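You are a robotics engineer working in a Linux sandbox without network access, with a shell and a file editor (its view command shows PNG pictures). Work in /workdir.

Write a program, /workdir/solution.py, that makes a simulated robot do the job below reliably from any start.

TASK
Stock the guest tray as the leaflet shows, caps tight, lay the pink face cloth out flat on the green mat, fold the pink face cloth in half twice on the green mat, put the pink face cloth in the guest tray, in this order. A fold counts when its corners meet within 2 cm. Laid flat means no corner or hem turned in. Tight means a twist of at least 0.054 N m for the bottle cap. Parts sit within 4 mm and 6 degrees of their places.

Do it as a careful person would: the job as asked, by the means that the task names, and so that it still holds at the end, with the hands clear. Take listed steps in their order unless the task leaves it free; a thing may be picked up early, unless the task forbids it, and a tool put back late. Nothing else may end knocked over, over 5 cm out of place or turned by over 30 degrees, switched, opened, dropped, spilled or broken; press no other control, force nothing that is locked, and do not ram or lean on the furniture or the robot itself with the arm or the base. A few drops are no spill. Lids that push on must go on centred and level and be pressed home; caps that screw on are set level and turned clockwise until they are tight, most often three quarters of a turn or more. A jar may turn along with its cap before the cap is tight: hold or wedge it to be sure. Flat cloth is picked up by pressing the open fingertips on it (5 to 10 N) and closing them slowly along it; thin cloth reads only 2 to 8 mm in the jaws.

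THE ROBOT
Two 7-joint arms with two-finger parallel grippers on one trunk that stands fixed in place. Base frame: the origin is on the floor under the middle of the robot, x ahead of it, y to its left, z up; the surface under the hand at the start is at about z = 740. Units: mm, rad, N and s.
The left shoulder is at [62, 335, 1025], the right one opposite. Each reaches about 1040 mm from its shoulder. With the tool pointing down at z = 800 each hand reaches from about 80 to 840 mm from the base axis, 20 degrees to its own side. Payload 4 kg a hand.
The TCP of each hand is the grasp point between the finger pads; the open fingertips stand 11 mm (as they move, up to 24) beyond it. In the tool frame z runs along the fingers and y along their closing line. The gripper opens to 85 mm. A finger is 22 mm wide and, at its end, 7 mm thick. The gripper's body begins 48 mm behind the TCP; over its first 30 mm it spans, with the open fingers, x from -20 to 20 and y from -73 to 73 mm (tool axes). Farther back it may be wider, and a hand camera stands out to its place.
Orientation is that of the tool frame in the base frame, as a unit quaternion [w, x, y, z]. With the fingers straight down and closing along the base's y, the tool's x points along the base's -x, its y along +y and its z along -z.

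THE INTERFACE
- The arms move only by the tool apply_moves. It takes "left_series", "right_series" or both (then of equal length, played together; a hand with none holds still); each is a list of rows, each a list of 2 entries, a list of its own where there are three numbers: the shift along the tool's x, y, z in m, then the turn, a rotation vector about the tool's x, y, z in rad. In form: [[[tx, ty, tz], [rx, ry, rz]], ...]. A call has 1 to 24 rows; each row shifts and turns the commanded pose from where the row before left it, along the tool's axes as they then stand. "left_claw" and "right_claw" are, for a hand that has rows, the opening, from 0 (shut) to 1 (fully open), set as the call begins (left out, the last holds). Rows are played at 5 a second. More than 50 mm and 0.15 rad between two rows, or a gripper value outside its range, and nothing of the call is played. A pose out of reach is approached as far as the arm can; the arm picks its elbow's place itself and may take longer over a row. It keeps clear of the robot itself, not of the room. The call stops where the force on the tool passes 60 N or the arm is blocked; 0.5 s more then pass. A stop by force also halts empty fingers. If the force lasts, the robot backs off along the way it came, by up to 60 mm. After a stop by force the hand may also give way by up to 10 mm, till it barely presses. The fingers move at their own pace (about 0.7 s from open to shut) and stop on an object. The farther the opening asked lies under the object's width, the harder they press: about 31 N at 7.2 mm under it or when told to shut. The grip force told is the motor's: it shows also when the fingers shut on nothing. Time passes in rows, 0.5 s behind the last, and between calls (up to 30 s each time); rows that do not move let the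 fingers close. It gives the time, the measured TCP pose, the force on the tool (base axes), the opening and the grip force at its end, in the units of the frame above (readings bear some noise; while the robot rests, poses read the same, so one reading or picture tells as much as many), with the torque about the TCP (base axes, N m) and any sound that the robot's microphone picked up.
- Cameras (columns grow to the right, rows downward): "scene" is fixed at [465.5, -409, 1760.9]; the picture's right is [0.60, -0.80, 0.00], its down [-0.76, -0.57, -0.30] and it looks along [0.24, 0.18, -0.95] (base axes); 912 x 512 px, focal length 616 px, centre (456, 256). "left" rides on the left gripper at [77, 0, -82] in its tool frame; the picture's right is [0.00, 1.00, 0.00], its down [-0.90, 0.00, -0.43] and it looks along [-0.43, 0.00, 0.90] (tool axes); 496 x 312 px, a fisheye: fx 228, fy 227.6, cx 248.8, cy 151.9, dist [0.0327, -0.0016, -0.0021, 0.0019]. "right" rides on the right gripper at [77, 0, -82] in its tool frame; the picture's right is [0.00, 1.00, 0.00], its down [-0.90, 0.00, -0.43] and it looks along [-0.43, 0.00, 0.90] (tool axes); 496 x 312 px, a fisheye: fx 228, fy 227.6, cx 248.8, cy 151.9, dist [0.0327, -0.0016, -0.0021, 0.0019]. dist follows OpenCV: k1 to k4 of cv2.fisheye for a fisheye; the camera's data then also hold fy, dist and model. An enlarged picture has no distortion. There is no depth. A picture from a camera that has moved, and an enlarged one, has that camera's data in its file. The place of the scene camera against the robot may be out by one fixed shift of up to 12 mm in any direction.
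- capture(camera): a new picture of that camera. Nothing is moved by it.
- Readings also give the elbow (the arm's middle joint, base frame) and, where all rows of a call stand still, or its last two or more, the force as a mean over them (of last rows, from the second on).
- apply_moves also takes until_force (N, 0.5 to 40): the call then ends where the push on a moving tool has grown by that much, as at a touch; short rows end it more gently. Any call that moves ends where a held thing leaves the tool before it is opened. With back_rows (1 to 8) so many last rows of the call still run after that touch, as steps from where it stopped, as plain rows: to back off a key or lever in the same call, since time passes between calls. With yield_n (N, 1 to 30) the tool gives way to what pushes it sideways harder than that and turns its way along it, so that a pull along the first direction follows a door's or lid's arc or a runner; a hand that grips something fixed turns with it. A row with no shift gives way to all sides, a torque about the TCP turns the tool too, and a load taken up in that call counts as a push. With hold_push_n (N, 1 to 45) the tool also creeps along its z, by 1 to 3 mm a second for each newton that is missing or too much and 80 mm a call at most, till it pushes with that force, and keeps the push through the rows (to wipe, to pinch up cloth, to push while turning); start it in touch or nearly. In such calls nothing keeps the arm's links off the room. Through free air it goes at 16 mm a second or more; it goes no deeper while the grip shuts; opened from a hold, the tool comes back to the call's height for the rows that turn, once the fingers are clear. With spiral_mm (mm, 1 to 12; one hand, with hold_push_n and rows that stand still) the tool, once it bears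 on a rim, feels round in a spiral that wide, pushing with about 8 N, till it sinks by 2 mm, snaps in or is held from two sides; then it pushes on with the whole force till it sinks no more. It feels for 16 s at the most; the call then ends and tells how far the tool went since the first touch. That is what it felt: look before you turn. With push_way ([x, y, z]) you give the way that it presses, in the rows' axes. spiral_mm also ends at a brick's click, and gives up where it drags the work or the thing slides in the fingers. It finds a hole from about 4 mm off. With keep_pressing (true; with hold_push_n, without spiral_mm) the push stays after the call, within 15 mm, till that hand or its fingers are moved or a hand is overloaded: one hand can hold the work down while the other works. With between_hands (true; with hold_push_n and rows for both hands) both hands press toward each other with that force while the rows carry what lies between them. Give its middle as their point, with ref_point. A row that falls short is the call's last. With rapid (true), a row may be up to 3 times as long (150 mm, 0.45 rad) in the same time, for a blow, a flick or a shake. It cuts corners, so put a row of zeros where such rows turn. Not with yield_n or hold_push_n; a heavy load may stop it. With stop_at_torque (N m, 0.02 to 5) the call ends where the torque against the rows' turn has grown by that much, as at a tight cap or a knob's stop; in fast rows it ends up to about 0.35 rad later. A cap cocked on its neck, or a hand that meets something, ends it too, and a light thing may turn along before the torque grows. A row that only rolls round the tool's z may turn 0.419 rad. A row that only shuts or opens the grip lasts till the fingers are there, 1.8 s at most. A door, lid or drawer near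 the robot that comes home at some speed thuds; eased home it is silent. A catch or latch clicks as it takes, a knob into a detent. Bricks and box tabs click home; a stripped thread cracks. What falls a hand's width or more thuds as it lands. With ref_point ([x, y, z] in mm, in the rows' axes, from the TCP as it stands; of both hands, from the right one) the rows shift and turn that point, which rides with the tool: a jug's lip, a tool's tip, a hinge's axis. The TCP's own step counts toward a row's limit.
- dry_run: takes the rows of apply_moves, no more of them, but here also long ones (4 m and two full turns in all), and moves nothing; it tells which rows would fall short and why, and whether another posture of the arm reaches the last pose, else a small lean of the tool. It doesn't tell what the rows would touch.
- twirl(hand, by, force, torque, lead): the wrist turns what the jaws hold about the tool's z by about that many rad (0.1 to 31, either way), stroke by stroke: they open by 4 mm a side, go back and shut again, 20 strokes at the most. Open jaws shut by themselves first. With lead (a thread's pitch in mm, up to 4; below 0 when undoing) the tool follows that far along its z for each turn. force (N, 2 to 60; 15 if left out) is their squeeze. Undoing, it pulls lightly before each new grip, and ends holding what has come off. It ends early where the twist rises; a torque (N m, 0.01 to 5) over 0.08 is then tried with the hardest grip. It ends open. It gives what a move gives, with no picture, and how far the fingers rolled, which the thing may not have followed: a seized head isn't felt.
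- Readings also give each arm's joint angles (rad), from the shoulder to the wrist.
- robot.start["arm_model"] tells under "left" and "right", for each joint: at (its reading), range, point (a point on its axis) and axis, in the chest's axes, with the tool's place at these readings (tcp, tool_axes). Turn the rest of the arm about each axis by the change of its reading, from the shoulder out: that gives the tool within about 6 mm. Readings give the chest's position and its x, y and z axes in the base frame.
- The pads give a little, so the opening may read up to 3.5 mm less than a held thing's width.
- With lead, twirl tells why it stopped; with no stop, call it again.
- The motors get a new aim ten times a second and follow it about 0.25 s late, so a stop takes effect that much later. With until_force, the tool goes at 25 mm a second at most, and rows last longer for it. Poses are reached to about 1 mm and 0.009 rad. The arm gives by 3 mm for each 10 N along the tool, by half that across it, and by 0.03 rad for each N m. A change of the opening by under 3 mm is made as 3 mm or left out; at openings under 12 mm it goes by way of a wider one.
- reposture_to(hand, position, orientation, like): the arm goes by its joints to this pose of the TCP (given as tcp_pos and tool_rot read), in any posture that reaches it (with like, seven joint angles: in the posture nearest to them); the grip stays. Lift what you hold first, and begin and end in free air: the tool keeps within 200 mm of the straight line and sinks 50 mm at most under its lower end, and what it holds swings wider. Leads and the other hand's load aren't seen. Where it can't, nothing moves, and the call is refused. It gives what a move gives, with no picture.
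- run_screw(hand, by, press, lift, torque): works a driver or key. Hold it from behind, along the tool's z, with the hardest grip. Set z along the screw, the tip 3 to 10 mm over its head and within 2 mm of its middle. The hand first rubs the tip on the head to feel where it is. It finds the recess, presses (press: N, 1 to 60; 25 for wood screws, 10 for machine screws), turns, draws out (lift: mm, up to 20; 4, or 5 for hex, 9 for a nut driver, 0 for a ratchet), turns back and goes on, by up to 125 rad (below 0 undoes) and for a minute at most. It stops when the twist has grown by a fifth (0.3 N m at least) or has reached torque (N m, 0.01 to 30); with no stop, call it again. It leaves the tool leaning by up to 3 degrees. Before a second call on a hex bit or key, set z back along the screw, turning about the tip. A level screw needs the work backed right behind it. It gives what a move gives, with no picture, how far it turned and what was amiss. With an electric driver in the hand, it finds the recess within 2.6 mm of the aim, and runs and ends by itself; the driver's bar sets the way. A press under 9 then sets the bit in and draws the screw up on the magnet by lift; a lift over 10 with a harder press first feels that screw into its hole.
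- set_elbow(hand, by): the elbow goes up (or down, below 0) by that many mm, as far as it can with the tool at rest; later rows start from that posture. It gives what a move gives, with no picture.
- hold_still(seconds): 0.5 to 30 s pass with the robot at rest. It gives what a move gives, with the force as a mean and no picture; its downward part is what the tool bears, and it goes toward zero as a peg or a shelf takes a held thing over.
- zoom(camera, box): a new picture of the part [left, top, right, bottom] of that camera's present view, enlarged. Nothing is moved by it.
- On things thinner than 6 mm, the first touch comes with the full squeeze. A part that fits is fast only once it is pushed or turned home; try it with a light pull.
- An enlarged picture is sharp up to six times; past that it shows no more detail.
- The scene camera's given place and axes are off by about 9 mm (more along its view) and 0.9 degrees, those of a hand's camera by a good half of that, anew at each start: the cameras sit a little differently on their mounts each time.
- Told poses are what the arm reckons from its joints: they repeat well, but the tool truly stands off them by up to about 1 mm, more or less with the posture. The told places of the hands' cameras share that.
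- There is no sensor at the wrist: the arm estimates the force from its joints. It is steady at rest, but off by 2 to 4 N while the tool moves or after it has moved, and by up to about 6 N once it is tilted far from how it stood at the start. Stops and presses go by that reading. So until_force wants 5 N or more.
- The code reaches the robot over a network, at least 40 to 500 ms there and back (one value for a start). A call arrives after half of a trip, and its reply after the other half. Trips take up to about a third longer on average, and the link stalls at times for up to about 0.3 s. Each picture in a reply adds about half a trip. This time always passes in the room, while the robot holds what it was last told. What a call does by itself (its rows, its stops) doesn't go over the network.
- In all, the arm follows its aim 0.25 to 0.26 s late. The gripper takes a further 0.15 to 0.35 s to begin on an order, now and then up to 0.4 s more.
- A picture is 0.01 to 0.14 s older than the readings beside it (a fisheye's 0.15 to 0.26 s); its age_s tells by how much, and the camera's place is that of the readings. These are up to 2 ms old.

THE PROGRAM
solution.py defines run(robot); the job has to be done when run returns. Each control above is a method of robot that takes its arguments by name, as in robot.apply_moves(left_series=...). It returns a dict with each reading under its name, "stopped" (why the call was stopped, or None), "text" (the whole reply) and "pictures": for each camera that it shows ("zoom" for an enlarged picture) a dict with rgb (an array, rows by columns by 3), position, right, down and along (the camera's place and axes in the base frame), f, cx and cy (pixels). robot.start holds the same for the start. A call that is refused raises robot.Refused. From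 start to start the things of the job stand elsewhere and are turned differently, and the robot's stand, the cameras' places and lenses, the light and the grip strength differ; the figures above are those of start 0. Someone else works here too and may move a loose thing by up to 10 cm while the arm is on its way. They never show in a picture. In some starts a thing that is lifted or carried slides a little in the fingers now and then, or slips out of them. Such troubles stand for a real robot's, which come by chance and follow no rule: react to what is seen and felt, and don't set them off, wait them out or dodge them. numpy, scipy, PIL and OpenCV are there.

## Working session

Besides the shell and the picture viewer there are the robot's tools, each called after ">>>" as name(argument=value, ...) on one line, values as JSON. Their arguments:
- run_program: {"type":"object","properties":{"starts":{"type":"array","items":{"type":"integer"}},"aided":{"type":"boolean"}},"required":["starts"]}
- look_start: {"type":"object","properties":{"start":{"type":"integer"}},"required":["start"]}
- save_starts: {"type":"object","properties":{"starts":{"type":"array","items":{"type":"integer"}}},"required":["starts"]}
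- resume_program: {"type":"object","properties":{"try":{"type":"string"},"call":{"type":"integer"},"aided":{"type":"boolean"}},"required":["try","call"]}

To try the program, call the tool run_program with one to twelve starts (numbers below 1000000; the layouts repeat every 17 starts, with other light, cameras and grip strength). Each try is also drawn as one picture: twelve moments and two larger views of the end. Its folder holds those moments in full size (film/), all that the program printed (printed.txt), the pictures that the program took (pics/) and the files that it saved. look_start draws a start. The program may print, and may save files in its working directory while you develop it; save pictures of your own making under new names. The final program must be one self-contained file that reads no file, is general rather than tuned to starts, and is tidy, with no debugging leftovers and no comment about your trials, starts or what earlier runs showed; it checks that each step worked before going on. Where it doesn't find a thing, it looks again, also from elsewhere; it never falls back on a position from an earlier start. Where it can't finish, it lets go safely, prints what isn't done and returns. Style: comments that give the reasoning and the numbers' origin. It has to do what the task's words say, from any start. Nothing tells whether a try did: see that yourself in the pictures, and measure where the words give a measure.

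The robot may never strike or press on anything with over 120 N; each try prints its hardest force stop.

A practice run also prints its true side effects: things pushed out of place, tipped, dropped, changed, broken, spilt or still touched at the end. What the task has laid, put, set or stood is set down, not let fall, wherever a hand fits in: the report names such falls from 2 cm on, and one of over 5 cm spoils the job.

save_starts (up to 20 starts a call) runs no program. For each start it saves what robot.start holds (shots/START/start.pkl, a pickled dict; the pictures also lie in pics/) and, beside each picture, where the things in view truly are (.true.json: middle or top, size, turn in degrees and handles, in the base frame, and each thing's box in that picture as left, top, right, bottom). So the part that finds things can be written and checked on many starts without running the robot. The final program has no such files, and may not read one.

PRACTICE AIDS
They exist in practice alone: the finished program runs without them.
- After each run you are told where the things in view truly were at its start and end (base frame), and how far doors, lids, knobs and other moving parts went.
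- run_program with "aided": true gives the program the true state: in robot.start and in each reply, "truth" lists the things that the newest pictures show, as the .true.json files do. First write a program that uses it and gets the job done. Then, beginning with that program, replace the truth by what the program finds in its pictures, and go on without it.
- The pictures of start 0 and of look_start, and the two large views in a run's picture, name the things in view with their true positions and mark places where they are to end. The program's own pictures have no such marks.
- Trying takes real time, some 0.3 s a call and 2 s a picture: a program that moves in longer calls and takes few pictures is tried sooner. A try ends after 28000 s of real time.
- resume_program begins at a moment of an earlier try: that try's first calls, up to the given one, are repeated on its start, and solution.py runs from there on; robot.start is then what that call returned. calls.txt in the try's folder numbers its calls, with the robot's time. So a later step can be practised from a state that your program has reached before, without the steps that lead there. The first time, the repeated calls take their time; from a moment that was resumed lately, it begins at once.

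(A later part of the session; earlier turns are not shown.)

```bash
cd /workdir; cat dev/m2b_find.py
```

```text
# ---------------------------------------------------------------- round things

def tones(rgb, blur):
    """Log brightness and the two chromas as channels, weighted so that their edges count alike."""
    smooth = cv2.GaussianBlur(rgb.astype(np.float32), (0, 0), blur)
    red, blue = chroma(smooth)
    return np.dstack([0.5 * np.log(smooth.mean(2) + 4), 1.5 * red, blue])


def rim_score(plan, radius):
    """For each cell, how clear an edge runs round it at this radius, from 0 to 1."""
    tone = tones(plan.rgb, 0.8 / plan.step)
    gy, gx = np.gradient(tone, plan.step, axis=(0, 1))
    total = np.zeros(tone.shape[:2], np.float32)
    angles = np.arange(0, 360, 15)
    for c, s in way(angles).T:
        across = np.linalg.norm(gx * c + gy * s, axis=2)
        along = np.linalg.norm(gy * c - gx * s, axis=2)
        edge = np.clip((across - along) / 0.05, 0, 1).astype(np.float32) * plan.seen
        shift = np.float32([[1, 0, -c * radius / plan.step], [0, 1, -s * radius / plan.step]])
        total += cv2.warpAffine(edge, shift, total.shape[::-1])
    return total / len(angles)


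def fit_circle(view, guess, z, radius, slack=2.5):
    """A level circle's middle, from the edge found along 72 spokes, and the share that agree."""
    spokes = way(np.arange(0, 360, 5)).T
    middle = np.asarray(guess, float)
    for reach in (slack, 1.5):
        radii = radius + np.arange(-reach - 1, reach + 1.01, 0.1)
        strip = view.sample(at_level(middle + spokes[:, None] * radii[:, None], z))
        tone = tones(cv2.GaussianBlur(strip.astype(np.float32), (0, 0), 2.5, sigmaY=0.5), 0.5)
        slope = np.linalg.norm(np.gradient(tone, 0.1, axis=1), axis=2)[:, 10:-10]
        found = middle + spokes * radii[10:-10][slope.argmax(1)][:, None]
        weight = np.clip(slope.max(1) / 0.08, 0, 1)
        fit = least_squares(lambda c: np.append((np.linalg.norm(found - c[:2], axis=1) - c[2]) * weight,
                                                2 * (c[2] - radius)),
                            [*middle, radius], loss='cauchy', f_scale=0.3)
        middle = fit.x[:2]
    miss = np.abs(np.linalg.norm(found - middle, axis=1) - fit.x[2])
    fit_circle.radius = fit.x[2]  #DEV
    return middle, float(np.mean((miss < 0.6) & (weight > 0.3)))


# ---------------------------------------------------------------- the tray and its parts

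# The tray as measured in pictures of it; its x points away from the end with the wells.
TRAY_HALF = np.array([130.0, 93.0])
RIM, BLOCK, FLOOR = TABLE + 20, TABLE + 15, TABLE + 5   # rim's top, wells' top, every bottom
INSIDE = np.array([34.0, 0.0])                          # middle of the open part, 178 by 172
# The leaflet's plan: orange shampoo in the small end well, blue lotion next, soap in the big one.
# The radii are those halfway down the wells' 1 mm chamfers.
WELLS = {'shampoo': ((-92.0, 59.0), 15.75), 'lotion': ((-92.0, 7.0), 15.75), 'soap': ((-92.0, -53.0), 22.75)}
# Each part: its diameter and height, and the radius of the disc on its top by which it is found
# (a bottle's white seal, the soap's green label).
PARTS = {'shampoo': (30.0, 70.0, 6.7), 'lotion': (30.0, 70.0, 6.7),
         'soap': (44.0, 24.0, 12.7), 'cap': (23.0, 17.0, 10.9)}


class Tray:
    def __init__(self, middle, yaw):
        self.middle, self.yaw = np.asarray(middle, float), float(yaw)

    def at(self, local):
        return self.middle + np.asarray(local, float) @ spin(self.yaw).T

    def local(self, xy):
        return (np.asarray(xy, float) - self.middle) @ spin(self.yaw)

    def well(self, kind):
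        return self.at(WELLS[kind][0])

    def corners(self):
        return self.at(TRAY_HALF * [(1, 1), (-1, 1), (-1, -1), (1, -1)])

    def outside(self, xy):
        """The distance beyond the rim; below zero within it."""
        over = np.abs(self.local(xy)) - TRAY_HALF
        return np.linalg.norm(np.maximum(over, 0), axis=-1) + np.minimum(over.max(-1), 0)


def find_tray(view, around, half=420.0):
    """The tray's outline, good to a few mm but not yet which end is which, and its score."""
    plan = Plan(view, around, half, RIM - 4, 4.0)
    ground = plan.lit & (np.abs(plan.rosy) < 0.13)
    if ground.sum() < 2000:
        return None, 0.0
    # The tray is about 0.4 warmer than the counter, which fills most of any wide picture; the
    # yellow shirt is warmer still. What is hidden counts neither way.
    warm = plan.warm - np.median(plan.warm[ground & (plan.warm > np.percentile(plan.warm[ground], 30))])
    vote = np.where(plan.lit, np.where((warm > 0.15) & (plan.rosy < 0.13) & (plan.rosy > -0.2), 1.0, -1.0), 0.0)
    vote = np.pad(vote.astype(np.float32), 48)
    cells = 4.0 * np.stack(np.meshgrid(*[np.arange(-48, 49)] * 2), -1)
    best = (0.0, None)
    for yaw in range(0, 180, 3):
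        beyond = Tray((0, 0), yaw).outside(cells)
        inner, outer = beyond < 0, (beyond >= 0) & (beyond < 24)
        stencil = (inner / inner.sum() - outer / outer.sum()).astype(np.float32) / 2
        score = cv2.matchTemplate(vote, stencil, cv2.TM_CCORR)
        if score.max() > best[0]:
            best = (float(score.max()), Tray(plan.grid[np.unravel_index(score.argmax(), score.shape)], yaw))
    return best[1], best[0]


def fit_rim(view, tray):
    """Snaps the tray's outline to where its colour ends. Returns it and the share that agree."""
    spots, normals = [], []
    for axis, side in ((0, 1), (0, -1), (1, 1), (1, -1)):
        normal = side * np.eye(2)[axis]
        for t in np.linspace(-0.9, 0.9, 30):
            spots.append((normal + t * np.eye(2)[1 - axis]) * TRAY_HALF)
            normals.append(normal)
    spots, normals = np.array(spots), np.array(normals)
    for reach in (12.0, 4.0):
        out = normals @ spin(tray.yaw).T
        # A side that faces the camera ends at its foot, any other at its top.
        level = np.where(((view.place[:2] - tray.at(spots)) * out).sum(1) > 0, TABLE, RIM - 1)
        steps = np.arange(-reach - 3, reach + 3.01, 0.25)
        line = tray.at(spots)[:, None] + out[:, None] * steps[:, None]
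        strip = view.sample(at_level(line, level[:, None])).astype(np.float32)
        red, blue = chroma(cv2.GaussianBlur(strip, (0, 0), 4, sigmaY=0.6))
        drop = -np.gradient(red - blue, 0.25, axis=1)[:, 12:-12]
        found = line[np.arange(len(line)), 12 + drop.argmax(1)]
        weight = np.clip(drop.max(1) / 0.05, 0, 1)
        fit = least_squares(lambda t: ((Tray(t[:2], t[2]).local(found) - spots) * normals).sum(1) * weight,
                            [*tray.middle, tray.yaw], loss='cauchy', f_scale=1.0)
        tray = Tray(fit.x[:2], fit.x[2])
    return tray, float(np.mean((np.abs(fit.fun) < 2.5) & (weight > 0.5)))


def find_circle(view, guess, z, radius, within):
    """The clearest circle of this size near the guess, or None."""
    plan = Plan(view, guess, radius + within + 3, z, 0.5)
    score = rim_score(plan, radius) * (np.linalg.norm(plan.grid - guess, axis=2) <= within)
    if score.max() < 0.5:
        return None
    best = ndimage.gaussian_filter(score, 1.5)
    middle, agree = fit_circle(view, plan.grid[np.unravel_index(best.argmax(), best.shape)], z, radius)
    return middle if agree > 0.5 else None


def find_well(view, guess, radius, within):
    """A well's middle, or None. Both edges of the chamfer are fitted: one alone misleads by 0.7 mm."""
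    rough = find_circle(view, guess, BLOCK, radius, within)
    if rough is None:
        return None
    plan = Plan(view, rough, radius + 5, BLOCK, 0.125)
    slope = np.linalg.norm(np.gradient(np.log(plan.grey + 4), plan.step), axis=0)
    edge = np.log(ndimage.gaussian_filter(slope, 0.7) + 0.03)
    edge -= ndimage.gaussian_filter(edge, 0.5 / plan.step)      # thin lines count, shadows do not
    spokes = way(np.arange(0, 360, 5)).T
    shifts = np.stack(np.meshgrid(*[np.arange(-2.4, 2.41, 0.12)] * 2), -1).reshape(-1, 2)
    scores = []
    for r in radius + np.arange(-0.45, 1.0, 0.15):      # wells differ in their play
        rings = np.vstack([rough + spokes * (r + 0.5), view.lifted(rough + spokes * (r - 0.5), BLOCK - 1, BLOCK)])
        scores.append(plan.value(edge, rings + shifts[:, None]).sum(1))
    find_well.r = radius - 0.45 + 0.15 * np.max(scores, 1).argmax()  #DEV
    return rough + shifts[np.max(scores, 0).argmax()]


def find_parts(view, kind, around, half, z=None):
    """Where parts of this kind stand upright, the clearest first."""
    _, height, radius = PARTS[kind]
    z = FLOOR + height if z is None else z
    plan = Plan(view, around, half, z, 0.5 if half < 60 else 0.8)
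    score = ndimage.gaussian_filter(rim_score(plan, radius), 0.6 / plan.step)
    peaks = (score == ndimage.maximum_filter(score, int(radius / plan.step))) & (score > 0.6)
    spokes = way(np.arange(0, 360, 10)).T
    found = []
    for guess in plan.grid[peaks][np.argsort(-score[peaks])][:40]:
        (red, blue, grey), (red_out, blue_out, grey_out) = (
            [plan.value(channel, guess + r * spokes) for channel in (plan.red, plan.blue, plan.grey)]
            for r in (0.75 * radius, radius + 3))
        red, blue, grey = np.median(red), np.median(blue), np.median(grey)
        plain = abs(red) < 0.2 and abs(blue) < 0.27
        if kind == 'lotion':
            fits = plain and np.mean((red_out < red - 0.2) & (blue_out > blue + 0.12)) > 0.35
        elif kind == 'shampoo':
            fits = plain and np.mean((red_out > red + 0.35) & (blue_out < blue - 0.75)) > 0.35
        elif kind == 'soap':
            fits = np.mean((red_out > red + 0.12) & (blue_out > blue + 0.1) & (grey_out > 1.3 * grey)) > 0.7
        else:
            bottle = (blue_out > blue + 0.12) | (red_out > red + 0.45)
            fits = (plain and grey < np.median(plan.grey[plan.seen]) and red - blue < 0.22
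                    and (z > RIM + 20 or bottle.mean() < 0.3))
        if fits:
            middle, agree = fit_circle(view, guess, z, radius)
            if agree > 0.6 and all(dist(middle, other) > 2 * radius for other in found):
                found.append(middle)
    return found


def find_label(sightings, kind):
    """The heading of a standing bottle's label, or None. It is 140 degrees wide and 22 to 46 up.

    sightings are views from all round, each with the bottle's place as that view shows it.
    """
    around = np.arange(360.0)
    steps, counts = np.zeros(360), np.zeros(360)
    for view, xy in sightings:
        wall = np.array([at_level(xy + PARTS['lotion'][0] / 2 * way(around).T, TABLE + z) for z in range(25, 45)])
        # White stands out in the colour that the bottle lacks; the upper quartile skips the print.
        white = np.log(np.percentile(view.sample(wall)[..., 0 if kind == 'lotion' else 2], 75, axis=0) + 4)
        facing = np.abs(wrap(around - heading(view.place[:2] - xy))) < 50
        steps += facing * (np.roll(white, -3) - np.roll(white, 3))
        counts += facing
    steps = ndimage.gaussian_filter1d(steps / np.maximum(counts, 1), 2.0, mode='wrap')
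    score = np.roll(steps, 70) - np.roll(steps, -70)
    if score.max() < 0.35:
        return None
    # Each edge is placed by itself; their mean is free of any error in the label's width.
    near = score.argmax() + np.arange(-14, 15)
    edges = [np.maximum(sign * steps[(near - sign * 70) % 360], 0) ** 3 for sign in (1, -1)]
    return float(np.mean([near @ edge / edge.sum() for edge in edges if edge.max() > 0.15 ** 3]) % 360)


def border(points, facing, spread):
    """The straight side of a patch that faces about this way, as (normal, offset)."""
    sides = []
    for angle in np.arange(facing - spread, facing + spread + 0.1, 0.5):
        reach = points @ way(angle)
        offset = np.percentile(reach, 99.8)
        sides.append((np.sum(reach > offset - 8), angle, offset))
    _, angle, offset = max(sides)
    return way(angle), offset
```

```bash
cd /workdir; cat dev/m4_stock.py
```

```text
# ---------------------------------------------------------------- stocking the tray

BOTTLES = ('lotion', 'shampoo')     # the lotion stands in the shampoo's way to its well
# How far above a part's foot the shut fingertips go: clear of the tray's rim at the wells,
# and on a cap clear of the bottle's shoulder.
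GRIP_AT = {'shampoo': 27.0, 'lotion': 27.0, 'soap': 12.0, 'cap': 4.0}
CAP_ON = FLOOR + 64.5               # the foot of a cap that rests on its neck, as felt


class Stocker(Worker):
    """Everything that the right hand does at the tray."""

    def __init__(self, robot):
        super().__init__(robot)
        self.seated, self.capped = set(), set()
        self.loose = {}         # kind: [(xy, level of its foot)]
        self.tray_home = None   # where the tray stood before it was first moved

    def overview(self, turn=0.0, height=180.0):
        """Brings the tray and its loose parts up to date."""
        room = self.room
        for _ in range(5):
            old = room.tray
            view = self.over_tray(arm_heading('right', old.middle) + turn, height, height - 10)
            if not self.place_tray(view):
                turn = wrap(turn + 50, 200)
                self.over_tray(arm_heading('right', old.middle) + turn, 300)
                tray, score = find_tray(self.eyes.capture('right'), old.middle)
                if score > 0.45:
                    room.tray = Tray(tray.middle, old.yaw + wrap(tray.yaw - old.yaw, 180))
            elif dist(old.middle, room.tray.middle) < 25:
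                break
        else:
            raise Trouble('the tray is no longer to be seen')
        tray = room.tray
        room.standing = [(tray.well(kind), PARTS[kind][0] / 2, CAP_ON + 17 if kind in self.capped
                          else FLOOR + PARTS[kind][1]) for kind in self.seated]
        for kind, (width, tall, _) in PARTS.items():
            self.loose[kind] = []
            for xy in [] if kind in self.seated else find_parts(view, kind, tray.middle, height - 10):
                foot = FLOOR if tray.outside(xy) < 0 else TABLE
                xy = view.lifted(xy, FLOOR + tall, foot + tall)
                if all(dist(xy, other) > radius + 8 for other, radius, _ in room.standing):
                    self.loose[kind].append((xy, foot))
                    room.standing.append((xy, width / 2, foot + tall))
        log({k: [tray.local(p).round().tolist() for p, _ in v] for k, v in self.loose.items() if v})  #DEV

    def locate(self, kind):
        """A loose part of this kind, sought from ever higher and from other sides."""
        for turn, height in ((0, 180), (90, 200), (-90, 270), (45, 330)):
            self.overview(turn, height)
            if self.loose[kind]:
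                return self.loose[kind][0]
        return None

    # ---- moving the tray

    def nearest_stand(self, fits):
        """The pose nearest to the tray's own that fits and that it can slide to, or None."""
        room, now = self.room, self.room.tray
        heap = room.heap[::5] if room.heap is not None else np.zeros((1, 2))
        pile = min(20.0, now.outside(heap).min())
        wall = min(6.0, room.wall[1] - (now.corners() @ room.wall[0]).max())
        brink = min(12.0, room.brink[1] - (now.corners() @ room.brink[0]).max())

        def free(tray):
            corners = tray.corners()
            return ((corners @ room.wall[0]).max() <= room.wall[1] - wall + 0.5
                    and (corners @ room.brink[0]).max() <= room.brink[1] - brink + 0.5
                    and tray.outside(heap).min() >= pile - 0.5)

        shifts = np.arange(-240.0, 241, 10)
        moves = [(x, y, turn) for x in shifts for y in shifts for turn in range(-24, 25, 8)]
        for x, y, turn in sorted(moves, key=lambda m: np.hypot(m[0], m[1]) + 1.5 * abs(m[2])):
            way_there = [Tray(now.middle + share * np.array([x, y]), now.yaw + share * turn)
                         for share in (1.0, 0.7, 0.35)]
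            if free(way_there[0]) and fits(way_there[0]) and all(map(free, way_there[1:])):
                return way_there[0]
        return None

    def fits_stocking(self, tray, spare=0.0):
        """The wrist must turn right round over both bottles; the camera stands out by 106."""
        normal, offset = self.room.wall
        wells = [tray.well(kind) for kind in WELLS]
        return (all(offset - xy @ normal > 118 + spare for xy in wells[:2])
                and offset - wells[2] @ normal > 80 + spare
                and all(295 + spare < dist(xy, SHOULDER['right'][:2]) < 680 for xy in wells))

    def fits_folding(self, tray, spare=0.0):
        """The tray must keep off the flat cloth, and its bottles off the hands that fold it."""
        bed = self.room.bed
        frame = spin(heading(self.room.mat[0][0]))

        def off_cloth(points):
            off = (points - bed) @ frame
            return np.linalg.norm(off - np.clip(off, (-HALF - 55, -HALF), HALF), axis=1).min()

        corners = tray.corners()
        rim = np.vstack(np.linspace(corners, np.roll(corners, 1, 0), 14))
        return (off_cloth(rim) > 22 + spare
                and off_cloth(np.array([tray.well(kind) for kind in BOTTLES])) > 85 + spare)

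    def make_room(self, fits):
        """Slides the tray as little as will make it fit."""
        for _ in range(3):
            if fits(self.room.tray):
                return
            goal = self.nearest_stand(lambda tray: fits(tray, 8.0))
            if goal is None:
                break
            self.tray_home = self.tray_home or self.room.tray
            self.slide_tray(goal)
        if not fits(self.room.tray, -12.0):
            raise Trouble('the tray could not be moved out of the way')

    def slide_tray(self, goal):
        """Pinches the rim where the hand has most room and draws the tray along."""
        arms, room, tray = self.arms, self.room, self.room.tray
        turn = wrap(goal.yaw - tray.yaw)
        log('slide', goal.middle - tray.middle, turn)  #DEV
        spots = [((x, side * (TRAY_HALF[1] - 2.5)), 0) for x in range(-30, 101, 13) for side in (-1, 1)]
        spots += [((TRAY_HALF[0] - 2.5, y), 90) for y in range(-60, 61, 15)]
        parts = [place for place, _, _ in room.standing]
        best = (-np.inf, None, None)
        for spot, along in spots:
            for yaw in self.yaws('right', tray.at(spot), tray.yaw + along):
                first, last = pose(tray.at(spot), FLOOR + 4, yaw), pose(goal.at(spot), FLOOR + 4, yaw + turn)
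                if reachable('right', first) and reachable('right', last):
                    free = min(room.clearance(first, 24.0), room.clearance(last, 24.0, parts), 14.0)
                    # Drawn along a line through its middle, the tray twists least in the fingers.
                    lever = abs(perp(unit(goal.middle - tray.middle)) @ (first[:2] - tray.middle))
                    best = max(best, (free - 0.03 * lever, first, last), key=lambda b: b[0])
        _, first, last = best
        if first is None:
            raise Trouble('there is no room to take hold of the tray')
        self.travel('right', shifted(first, z=30), opening=24)
        touched = arms.go('right', first, 25, until_force=8)
        if not touched:
            arms.stay(['right'], opening=0)
            if 2 < arms.width('right') < 10:        # the rim is 5 thick
                arms.go('right', last, 50)
            arms.stay(['right'], opening=24)
        arms.go('right', shifted(arms.aim['right'], z=self.OVER - FLOOR), 150)
        shift = dist(arms.aim['right'][:2], last[:2])
        room.tray = goal if shift < 5 else tray
        self.overview()

    def restore_tray(self):
        """Slides the tray back if it was moved; the folded cloth no longer needs the room."""
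        for _ in range(2):
            home, tray = self.tray_home, self.room.tray
            if home is None or (dist(home.middle, tray.middle) < 15 and abs(wrap(home.yaw - tray.yaw)) < 6):
                return
            self.slide_tray(Tray(home.middle - 3 * self.room.wall[0], home.yaw))

    # ---- the parts

    def hover(self, xy, top, yaw, opening):
        """A close picture of the spot between the open fingers, from just over it."""
        self.travel('right', pose(xy - 25 * way(yaw), max(top + 25, CAP_ON + 25), yaw), opening=opening)
        self.arms.stay(['right'])
        return self.eyes.close_up('right', xy, 38.0, top)

    def sight(self, kind, xy, foot, yaw):
        width, tall, _ = PARTS[kind]
        view = self.hover(xy, foot + tall, yaw, width + 15)
        found = [p for p in find_parts(view, kind, xy, 34.0, foot + tall) if dist(p, xy) < 12]
        log(' sight', kind, found[0] - xy if found else None)  #DEV
        return found[0] if found else None

    def finger_room(self, p, opening):
        """The gap between the fingertips' corners and the tray's rim or its block of wells."""
        corners = [(x, side * (opening / 2 + y)) for x in (-11, 11) for y in (0, 7) for side in (-1, 1)]
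        points, tray = p[:2] + np.array(corners) @ spin(p[3]).T, self.room.tray
        if p[2] > RIM + 2:
            return 50.0
        if tray.outside(p[:2]) > 0:
            return tray.outside(points).min()
        return min(-5 - tray.outside(points).max(), tray.local(points)[:, 0].min() + 55)

    def grip_yaw(self, kind, xy, foot, goal):
        """A yaw with room both to take the part and to put it down unturned."""
        room, opening = self.room, PARTS[kind][0] + 15

        def merit(yaw):
            first, last = pose(xy, foot + GRIP_AT[kind], yaw), pose(goal, goal[2] + GRIP_AT[kind], yaw)
            if not (reachable('right', first) and reachable('right', last)):
                return -1000.0
            free = min(room.clearance(first, opening, [xy]), self.finger_room(first, opening),
                       room.clearance(last, opening - 6, [xy, goal[:2]]), 6.0)
            across = abs(wrap(yaw - room.tray.yaw - 90, 180))   # across the row of wells is best
            return free - 0.02 * across - 0.002 * abs(yaw - arm_heading('right', xy))

        return max(self.yaws('right', xy, room.tray.yaw + 90, 15.0), key=merit)

    def take(self, kind, xy, foot, yaw):
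        """Looks once more, then grips the part. Returns the hand's pose, or None."""
        arms, width = self.arms, PARTS[kind][0]
        xy = self.sight(kind, xy, foot, yaw)
        if xy is None:
            return None
        grip = pose(xy, foot + GRIP_AT[kind], yaw)
        level = foot + PARTS[kind][1] + 8
        arms.go('right', [pose(xy, arms.aim['right'][2] - 5, yaw), pose(xy, level, yaw)], 150)
        if not arms.go('right', grip, 25, until_force=8):
            self.settle('right', grip)
            arms.stay(['right'], opening=0)
            if self.holds(kind):
                return grip
        self.leave(width + 15)
        return None

    def holds(self, kind):
        return -4 < self.arms.width('right') - PARTS[kind][0] < 2

    def leave(self, opening):
        arms = self.arms
        arms.stay(['right'], opening=opening)
        arms.go('right', shifted(arms.aim['right'], z=max(CAP_ON + 30 - arms.aim['right'][2], 10)), 150)

    def carry(self, kind, first, last, rise):
        """Takes a part to this far over its place, as low as the way allows: it may slip."""
        room, radius, but = self.room, PARTS[kind][0] / 2, [first[:2], last[:2]]
        rim = 0 if room.tray.outside(first[:2]) < 0 else RIM + 6 + GRIP_AT[kind]
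        lowest = max(last[2] + rise, first[2] + 15, rim)
        for z in lowest + np.array([0, 6, 16, 30, 50, 80]):
            path = [shifted(p, z=z - p[2]) for p in (first, last)]
            line = np.linspace(*path, 25)
            load = room.gaps(line[:, :3] + (0, 0, radius - GRIP_AT[kind] - 6), np.full(25, radius), but)
            if load.min() > 1 and min(room.clearance(p, 2 * radius, but) for p in line) > 2:
                break
        over = shifted(last, z=rise)
        if self.arms.go('right', path + [over], 130):
            return False
        self.settle('right', over)
        return self.holds(kind)

    def lower(self, goal):
        """Lowers the part till it bears; feels for the way in if that is too early."""
        arms = self.arms
        arms.go('right', shifted(goal, z=-2.5), 10, until_force=6)
        if arms.measured('right')[2] > goal[2] + 3:
            arms.stay(['right'], 3, hold_push_n=8, spiral_mm=3)
        log(' lowered', arms.measured('right') - goal)  #DEV
        return arms.measured('right')[2] < goal[2] + 3

    def put_back(self, kind, first):
        """Stands a part down again where it was taken."""
        arms = self.arms
        arms.go('right', shifted(arms.aim['right'], z=10), 60)
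        if self.holds(kind) and self.carry(kind, arms.aim['right'].copy(), first, 15):
            arms.go('right', shifted(first, z=-2.5), 12, until_force=6)
        self.leave(PARTS[kind][0] + 15)

    def in_well(self, kind):
        well = self.room.tray.well(kind)
        for yaw in self.yaws('right', well, self.room.tray.yaw + 90, 90.0)[:2]:
            xy = self.sight(kind, well, FLOOR, yaw)
            if xy is not None and dist(xy, well) < 5:
                return xy
        return None

    def seat(self, kind):
        """Stands a bottle or the soap in its well."""
        room = self.room
        for _ in range(5):
            found = self.locate(kind)
            self.make_room(self.fits_stocking)
            if not found:
                break
            xy, foot = self.loose[kind][0] if self.loose[kind] else found
            well = room.tray.well(kind)
            if dist(xy, well) > 5:
                yaw = self.grip_yaw(kind, xy, foot, at_level(well, FLOOR))
                well = find_well(self.hover(well, BLOCK, yaw, PARTS[kind][0] + 15), well, WELLS[kind][1], 6.0)
                first = None if well is None else self.take(kind, xy, foot, yaw)
                if first is None:
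                    continue
                last = pose(well, FLOOR + GRIP_AT[kind], yaw)
                if not (self.carry(kind, first, last, 14) and self.lower(last)):
                    self.put_back(kind, first)
                    continue
                self.leave(PARTS[kind][0] + 8)
            if self.in_well(kind) is not None:
                self.seated.add(kind)
                return
        raise Trouble(f'the {kind} is not in its well')

    def cap(self, kind):
        """Sets a cap on the bottle and screws it tight."""
        for _ in range(4):
            found = self.locate('cap')
            self.make_room(self.fits_stocking)
            if not found:
                break
            xy, foot = self.loose['cap'][0] if self.loose['cap'] else found
            well = self.room.tray.well(kind)
            yaw = self.grip_yaw('cap', xy, foot, at_level(well, CAP_ON))
            neck = self.sight(kind, well, FLOOR, yaw)
            first = None if neck is None else self.take('cap', xy, foot, yaw)
            if first is None:
                continue
            last = pose(neck, CAP_ON + GRIP_AT['cap'], yaw)
            if not (self.carry('cap', first, last, 12) and self.lower(last)):
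                self.put_back('cap', first)
                continue
            self.arms.stay(['right'], opening=34)
            self.capped.add(kind)
            if self.tighten(kind, neck):
                return
            # A cap that did not go down has not caught the thread: it comes off for a new try.
            self.capped.discard(kind)
            held = self.take('cap', neck, CAP_ON, yaw)
            if held is not None:
                self.put_back('cap', first)
        raise Trouble(f'the cap of the {kind} is not on tight')

    def inspect(self, kind, xy):
        """Winds the wrist back over a capped bottle, looking from four sides.

        Returns the cap's place, the height of its top and the label's heading (or None), if it sees a cap.
        """
        arms, ahead = self.arms, arm_heading('right', xy)
        arms.go('right', [shifted(arms.aim['right'], z=20), pose(xy, CAP_ON + 28, arms.aim['right'][3])], 120)
        views = []
        for turn in (-130, -40, 50, 140):
            arms.go('right', pose(xy, CAP_ON + 28, ahead + turn))
            arms.stay(['right'])
            views.append(self.eyes.close_up('right', xy, 42.0, FLOOR + 50))
        level = CAP_ON + 15
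        seen = [(view, find_circle(view, xy, level, PARTS['cap'][2], 7.0)) for view in views]
        seen = [(view, spot) for view, spot in seen if spot is not None]
        if len(seen) < 2:
            return None
        cap = least_squares(lambda c: np.concatenate([view.lifted(spot, level, c[2]) - c[:2] for view, spot in seen]),
                            [*xy, level], loss='soft_l1', f_scale=0.3).x
        # The bottle's axis as each view has it cancels most of what is left of the camera's error.
        label = find_label([(view, view.lifted(spot, level, CAP_ON + 13)) for view, spot in seen], kind)
        log(' inspect', len(seen), cap - (*xy, 0), label, [(t['yaw'], t['centre'][2], t['tilt']) for k, v in TRUTH.items() if 'bottle' in k for t in v if dist(t['centre'][:2], xy) < 9])  #DEV
        return cap[:2], cap[2], label

    def tighten(self, kind, xy):
        """Screws the cap down under a press till it sinks no more and the bottle turns along.

        The press holds the bottle: its foot takes some 0.008 N m for each newton, so 11 N give
        0.09 N m, well over the 0.054 asked. The bottle is then turned on till its label faces as
        in the leaflet.
        """
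        arms, home, stroke = self.arms, self.room.tray.yaw - 90, 275.0
        state, tight = self.inspect(kind, xy), False
        rest = state and state[1]
        for count in range(7):
            if state is None:
                break
            xy, top, label = state
            owed = 0 if label is None else (label - home) % 360
            if (tight and not 3.5 < owed < 355) or (count == 3 and top > rest - 1.8):
                break
            grip = pose(xy, CAP_ON + 5.5 + top - rest, arms.aim['right'][3])
            arms.go('right', grip, 80)
            self.settle('right', grip)
            arms.stay(['right'], opening=0)
            # The cap slides through the fingers at about 0.7 times the grip force.
            press = 5.0 if tight else float(np.clip(0.58 * arms.now['right_grip_force'], 11, 16))
            arms.stay(['right'], 4, hold_push_n=press, keep_pressing=True)
            arms.screw('right', min(owed - 1, stroke) if tight else stroke, press)
            arms.stay(['right'], opening=34)
            state = self.inspect(kind, xy)
            # While the thread runs, a stroke takes the cap down by 2.3.
            tight = tight or (state is not None and top - 1.2 < state[1] < rest - 1.8)
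        return tight

    def stock(self):
        self.overview()
        self.make_room(self.fits_stocking)
        for kind in BOTTLES:
            self.seat(kind)
        for kind in BOTTLES:
            self.cap(kind)
        self.seat('soap')
```

```bash
cd /workdir; sed -n '/^# -* development only/,$p' runs/029_start4/solution.py | tail -75; cat dev/sl.sh dev/cm.sh; nproc; uptime
```

```text
def note_truth(r):
    TRUTH.clear()
    for t in r.get('truth', []): TRUTH.setdefault(t['name'], []).append(t)
    for t in truth(r, 'pink face cloth') if CLOTH else []: log('  true', t['own_corners'], t['top_z'], t['lies_open'])
_n = [0]
def draw(plan, tag, lines=(), dots=(), text=''):
    k = max(1, int(round(480 / plan.rgb.shape[0])))
    im = np.clip(plan.rgb * (130 / max(30, plan.grey[plan.seen].mean() if plan.seen.any() else 30)), 0, 255).astype(np.uint8)
    im = cv2.resize(im, None, fx=k, fy=k)
    px = lambda p: np.round((plan.index(p) + .5) * k - .5).astype(np.int32)
    cols = [(0, 255, 255), (255, 255, 0), (255, 0, 0), (0, 0, 255)]
    for i, l in enumerate(lines): cv2.polylines(im, [px(np.array(l))], True, cols[i % 4], 1)
    for i, ds in enumerate(dots):
        for d in ds: cv2.circle(im, tuple(px(d[:2]).tolist()), 4 + 2 * i, cols[(i + 1) % 4], 1)
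    im = np.ascontiguousarray(im.transpose(1, 0, 2)[::-1, ::-1])
    _n[0] += 1
    cv2.putText(im, f'{_n[0]} {tag} {text}', (3, 26), 0, .45, (255, 255, 255), 1)
    cv2.imwrite(f'v{_n[0]:03d}_{tag}.png', im[..., ::-1])
def true_corners():
    return np.array(TRUTH['pink face cloth'][0]['own_corners']) if 'pink face cloth' in TRUTH else np.zeros((4, 3))
def keep(shape, tag='k'):
    import pickle
    pickle.dump((dict(shape.plan.view.picture), shape.plan.view.place, shape.plan.view.axes, shape.plan.origin, shape.plan.rgb.shape, shape.plan.z, true_corners()), open(f'{tag}{_n[0]:03d}.pkl', 'wb'))
def spy(w):
    if 'truth' not in w.arms.now and 'truth' not in w.arms.robot.start: return np.zeros((4, 3))
    if not _sc: _sc.append(w.arms.robot.capture(camera='scene')['pictures']['scene'])
    c = _sc[0]
    d = np.array((*w.room.bed, 760), float) - c['position']; z = d @ c['along']
    u = c['cx'] + c['f'] * (d @ c['right']) / z; v = c['cy'] + c['f'] * (d @ c['down']) / z; k = c['f'] * 230 / z
    note_truth(w.arms.robot.zoom(camera='scene', box=[int(max(0, u - k)), int(max(0, v - k * .9)), int(min(912, u + k)), int(min(512, v + k * .9))]))
    return true_corners()
ROUNDS=7; PEEK=False; SHEAR=8
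def fold_x(self, box, W, gap, thick, lean):
    arms = self.arms
    ends = {'left': (box[3], box[2], -1), 'right': (box[0], box[1], 1)}
    across = unit(box[3] - box[0]); fw=perp(-across)
    c0=true_corners()[:,:2]; idx=[int(np.argmin(np.linalg.norm(c0-b,axis=1))) for b in box]
    F=np.column_stack([fw,across])
    wishes = {hand: self.edge_wish(near + 16 * side * across, fw, heading(side * across), W, gap, thick, lean)
              for hand, (near, _, side) in ends.items()}
    poses, lack = self.stance(wishes, W, swivel=10.0)
    if not self.pinch(poses, W): return self.let_go(HANDS)
    first = {hand: arms.aim[hand].copy() for hand in HANDS}
    def st(tag,tips=True):
        c=spy(self)[idx]; r=lambda v: np.round(v@F).astype(int).tolist()
        log('X',tag,'far L',r(c[2,:2]-c0[idx[2]]),'R',r(c[1,:2]-c0[idx[1]]),'| held-tip L',r(c[3,:2]-tip['left'][:2]),int(c[3,2]-tip['left'][2]),'R',r(c[0,:2]-tip['right'][:2]),int(c[0,2]-tip['right'][2]),arms.width('left'),arms.width('right'))
        return c
    tip=dict(arms.aim); log('X var',W,gap,thick,lean,side_lengths(box)); st('pinch')
    arms.glide({h: shifted(p, 8 * fw, 25) for h, p in first.items()}, 60)
    travel = {hand: far - near - (W/2-gap + (W-gap)) * unit(far - near) + (3-2*side) * across for hand, (near, far, side) in ends.items()}
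    path=[{h: pose(p[:2] + share * travel[h], TABLE + z, p[3], p[4:]) for h, p in first.items()}
                 for share, z in ((0.2, 70), (0.52, 100), (0.82, 65), (0.96, 30), (1, 16))]
    self.follow(path[:2]); tip=dict(arms.aim); st('mid')
    self.follow(path[2:]); tip=dict(arms.aim); st('end')
    self.let_go(HANDS); c=st('free')
    log('X err L',np.round((c[3,:2]-c[2,:2])@F),'R',np.round((c[0,:2]-c[1,:2])@F))
def show(w,shape,tag):
    box=shape.box(w.ahead())
    c=true_corners()
    draw(shape.plan,tag,[shape.outline,box],[[],c]); keep(shape,tag+'_')
    log(tag,side_lengths(box),shape.dents(box),'C',c)
    return box
def run(robot):
    w=Folder(robot); room=w.room
    w.survey()
    V=[(38,5,4,15),(30,-4,0,15),(24,4,4,15)]
    k=int(room.tray.yaw/7)%3
    try:
        w.overview()
        w.make_room(w.fits_folding)
        for i in range(3):
            box=show(w,w.lay_flat(),'F0')
            fold_x(w,box,*V[(i+k)%3])
            box=show(w,w.see(w.on_bed(70,0),200,400,TABLE+8),'F1')
    except Trouble as e: print(e)
#!/bin/bash
# sl.sh run pattern: short logs
for d in /workdir/runs/$1*; do echo "== ${d##*start}"; grep -E "$2" $d/log.txt | grep -v "changed by as much" | sed -e 's/\.0\+\b//g' -e 's/, /,/g' -e 's/np.float64//g' | cut -c1-${3:-150}; done
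#!/bin/bash
# cm.sh run pattern ncols width: one row of drawn plans per start
cd /workdir; python3 - "$@" <<'P'
import sys,glob,cv2,numpy as np
run,pat,n,w=sys.argv[1],sys.argv[2],int(sys.argv[3]),int(sys.argv[4])
per=int(sys.argv[5]) if len(sys.argv)>5 else 1
rows=[]
for d in sorted(glob.glob(f'runs/{run}*'),key=lambda d:int(d.split('start')[1])):
    import re
    fs=[f for f in sorted(glob.glob(d+'/v*.png')) if re.search(pat,f.split('/')[-1])]
    fs=fs[:n] if len(sys.argv)<7 else fs[-n:]
    ims=[cv2.resize(cv2.imread(f),(w,w),interpolation=cv2.INTER_AREA) for f in fs]
    ims+=[np.zeros((w,w,3),np.uint8) for _ in range(n-len(ims))]
    cv2.putText(ims[0],d.split('start')[1],(3,w-8),0,.6,(0,255,255),2)
    rows.append(np.hstack(ims))
rows+=[rows[0]*0]*(-len(rows)%per)
cv2.imwrite('/tmp/a.png',np.vstack([np.hstack(rows[i:i+per]) for i in range(0,len(rows),per)]))
P
2
 06:31:22 up  5:26,  0 users,  load average: 0.04, 0.02, 0.03
```

View /workdir/start0/pics/000_scene.png

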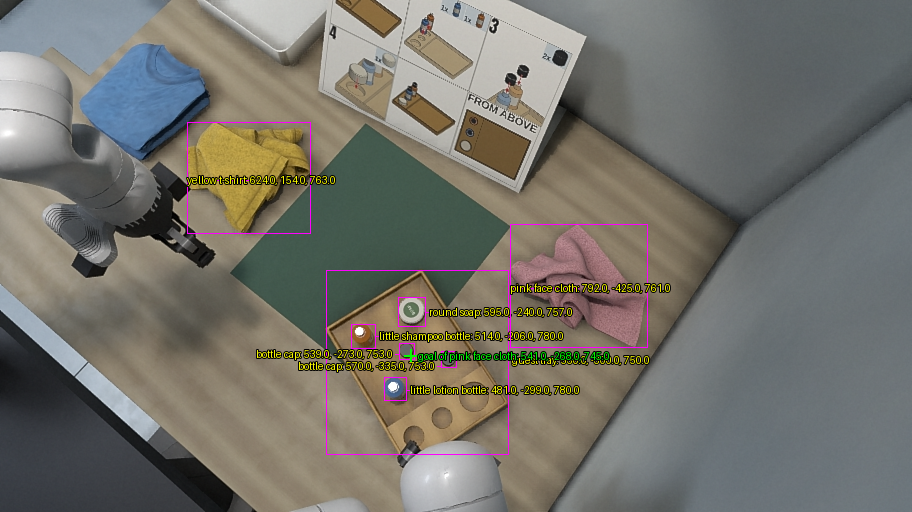

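```bash
cd /workdir; ls runs | tail -30; bash dev/sl.sh 028 '^F1|^F2|fold2| tips' 260; sed -n '/^ROUNDS/,$p' runs/028_start0/solution.py
```

```text
024_start109
024_start111
024_start112
024_start113
025_start100
025_start102
025_start103
025_start104
025_start113
026_start0
026_start10
026_start11
026_start13
027_start0
027_start10
027_start11
027_start13
028_start0
028_start1
028_start10
028_start11
028_start13
028_start2
028_start3
028_start5
029_start4
029_start6
029_start7
029_start8
030_start6
== 0
 tips [789.2,30.7,756,-89,8.3,-14.9] [790.3,-188.6,756,90.7,7.5,15.3] 2.40 2.40
F1 [138.5,291.5,139.1,282.2] 12.84 C [[801,58,747],[808,-213,755],[795,-231,743],[801,45,743]]
fold2 0 [[668.6,-226.5],[807,-229],[800.5,62.4],[661.6,55.6]]
 tips [745.6,26.8,769.4,2.7,22.1,-15.4] 2.80
F2 [141.2,153,139.3,141.6] 7.25 C [[801,52,748],[802,42,754],[788,29,763],[801,41,743]]
== 1
 tips [772.9,21.6,756,-90.1,8.2,-15.2] [770.3,-192.8,756,89.8,8.1,14.9] 3.70 3.10
F1 [138.3,283,136.8,278.8] 6.84 C [[803,47,752],[794,-223,754],[784,-234,743],[799,41,743]]
fold2 0 [[653.3,-227.7],[791.5,-232.9],[803.4,49.9],[666.6,50.7]]
 tips [750.6,18.2,768.4,-0.4,21.6,-16] 5.90
F2 [137.2,143,143.1,139.6] 4.34 C [[802,43,748],[807,48,755],[799,46,765],[798,36,743]]
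== 10
 tips [748.8,30.6,756,-86.8,9.2,-14.9] [758.4,-188.4,756,92.7,7.4,15.3] 3.50 3.10
F1 [139.9,286.5,136.5,279.8] 11.59 C [[775,52,752],[788,-218,753],[769,-234,743],[764,43,743]]
fold2 0 [[643.3,-230.8],[783.2,-230.1],[775.6,56.2],[639.4,49]]
 tips [724.9,23.2,767.2,3.3,19.6,-18.2] 6.30
F2 [139.5,144.5,142.6,144.5] 7.88 C [[776,45,744],[782,51,748],[761,52,767],[764,36,743]]
== 11
 tips [796.6,-81,756,-90.3,15.5,-18.8] [816,-297.5,756,89.6,7.9,15.1] 3.50 2.90
F1 [141.4,282.7,133.3,278.6] 5.96 C [[807,-53,743],[813,-51,759],[829,-321,757],[817,-331,747]]
fold2 0 [[690.9,-333.5],[832.2,-328.7],[810.4,-46.9],[677.3,-55.2]]
 tips [760.9,-83.2,770.1,3.3,15.6,-21.9] 6.10
F2 [138.5,151.3,140.5,142.8] 5.06 C [[810,-60,743],[817,-56,747],[811,-44,751],[800,-51,762]]
== 13
 tips [716.1,25.6,756,-88,8.5,-14.7] [724.8,-188,756,92.1,7.9,15.2] 3.10 4.30
F1 [140.6,286.3,131,275.4] 12.93 C [[730,49,743],[730,57,762],[755,-211,755],[744,-228,746]]
fold2 0 [[617,-227.6],[757.6,-224.3],[727.3,60.4],[597,47.1]]
 tips [678.1,21.6,767.3,5.9,14.6,-21.5] 6
F2 [133.7,146.6,146.9,140.4] 9.47 C [[732,41,743],[736,51,751],[726,55,756],[718,52,762]]
== 2
 tips [824.2,-40.5,756,-89.8,17.4,-18.7] [841.4,-256.9,756,89.7,11.4,15.2] 2.90 2.90
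F1 [138.9,283.1,136.9,278.1] 10.83 C [[845,-21,743],[842,-296,745],[855,-280,752],[836,-12,752]]
fold2 0 [[713.6,-294.9],[852.5,-295.6],[844.7,-12.6],[707.9,-16.8]]
 tips [791.9,-44.7,767.8,2,22.5,-17.1] 4.30
F2 [137.5,145.2,137.7,139.7] 4.92 C [[846,-24,743],[836,-18,761],[847,-16,753],[836,-15,748]]
== 3
 tips [786.4,17.8,756,-87.6,8.5,-14.4] [790.2,-203.5,756,92,7.5,15] 2.40 2.40
F1 [137.8,278.3,135,280.8] 4.68 C [[795,41,758],[802,-231,754],[798,-241,744],[798,33,743]]
fold2 0 [[662.8,-241.1],[800.6,-238.9],[795.2,39.4],[660.2,39.6]]
 tips [744.6,8.5,769.1,-0.2,20.3,-17.7] 8.40
F2 [143.6,147.3,138.2,140.6] 4.43 C [[798,35,749],[801,41,754],[799,38,763],[798,27,743]]
== 5
 tips [760.2,-25.4,756,-90.5,8.2,-15.2] [773.2,-243.1,756,89.3,8.3,14.7] 4 2.30
F1 [136.2,284.5,136.3,276.1] 8.11 C [[789,1,751],[784,-269,749],[770,-284,743],[785,-6,743]]
fold2 0 [[641.4,-271.9],[777.2,-282.3],[789.1,2],[652.8,4]]
 tips [734.5,-29.5,768.9,-0.5,16,-20.6] 5.20
F2 [137.2,141.7,138.3,138.1] 3.68 C [[791,-5,748],[792,-2,754],[781,-4,765],[786,-12,743]]
ROUNDS=7; PEEK=False; SHEAR=8
def show(w,shape,tag):
    box=shape.box(w.ahead())
    c=np.array(TRUTH['pink face cloth'][0]['own_corners'])
    draw(shape.plan,tag,[shape.outline,box],[[],c])
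    log(tag,side_lengths(box),shape.dents(box),'C',c)
    return box
def run(robot):
    w=Folder(robot); room=w.room
    w.survey()
    log('bed',room.bed-room.mat_middle(),room.mat_middle())
    try:
        w.overview()
        w.make_room(w.fits_folding)
        box=show(w,w.lay_flat(),'F0')
        w.fold_first(box)
        box=show(w,w.see(w.on_bed(70,0),200,400,TABLE+8),'F1')
        w.fold_second(box)
        box=show(w,w.see(w.on_bed(70,70),140,330,TABLE+12),'F2')
    except Trouble as e: print(e)
```

```bash
cd /workdir; bash dev/cm.sh 028 'F1|F2' 2 300 2; ls runs/028_start0; head -20 runs/028_start0/calls.txt | cut -c1-200
```

```text
calls.txt
film
film.png
log.txt
pics
printed.txt
solution.py
trace.txt
v001_counter.png
v002_counter.png
v003_mat.png
v004_cloth.png
v005_cloth.png
v006_cloth.png
v007_cloth.png
v008_F0.png
v009_F1.png
v010_F2.png
1 1.3 s apply_moves
2 1.4 s capture
3 7.0 s apply_moves
4 9.0 s apply_moves
5 9.8 s apply_moves
6 9.9 s zoom
7 12.9 s apply_moves
8 13.7 s apply_moves
9 13.8 s zoom
10 17.1 s apply_moves
11 17.9 s apply_moves
12 17.9 s zoom
13 21.2 s apply_moves
14 22.0 s apply_moves
15 22.1 s zoom
16 32.5 s apply_moves
17 33.4 s apply_moves
18 33.4 s zoom
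19 33.6 s capture
20 35.7 s apply_moves
```

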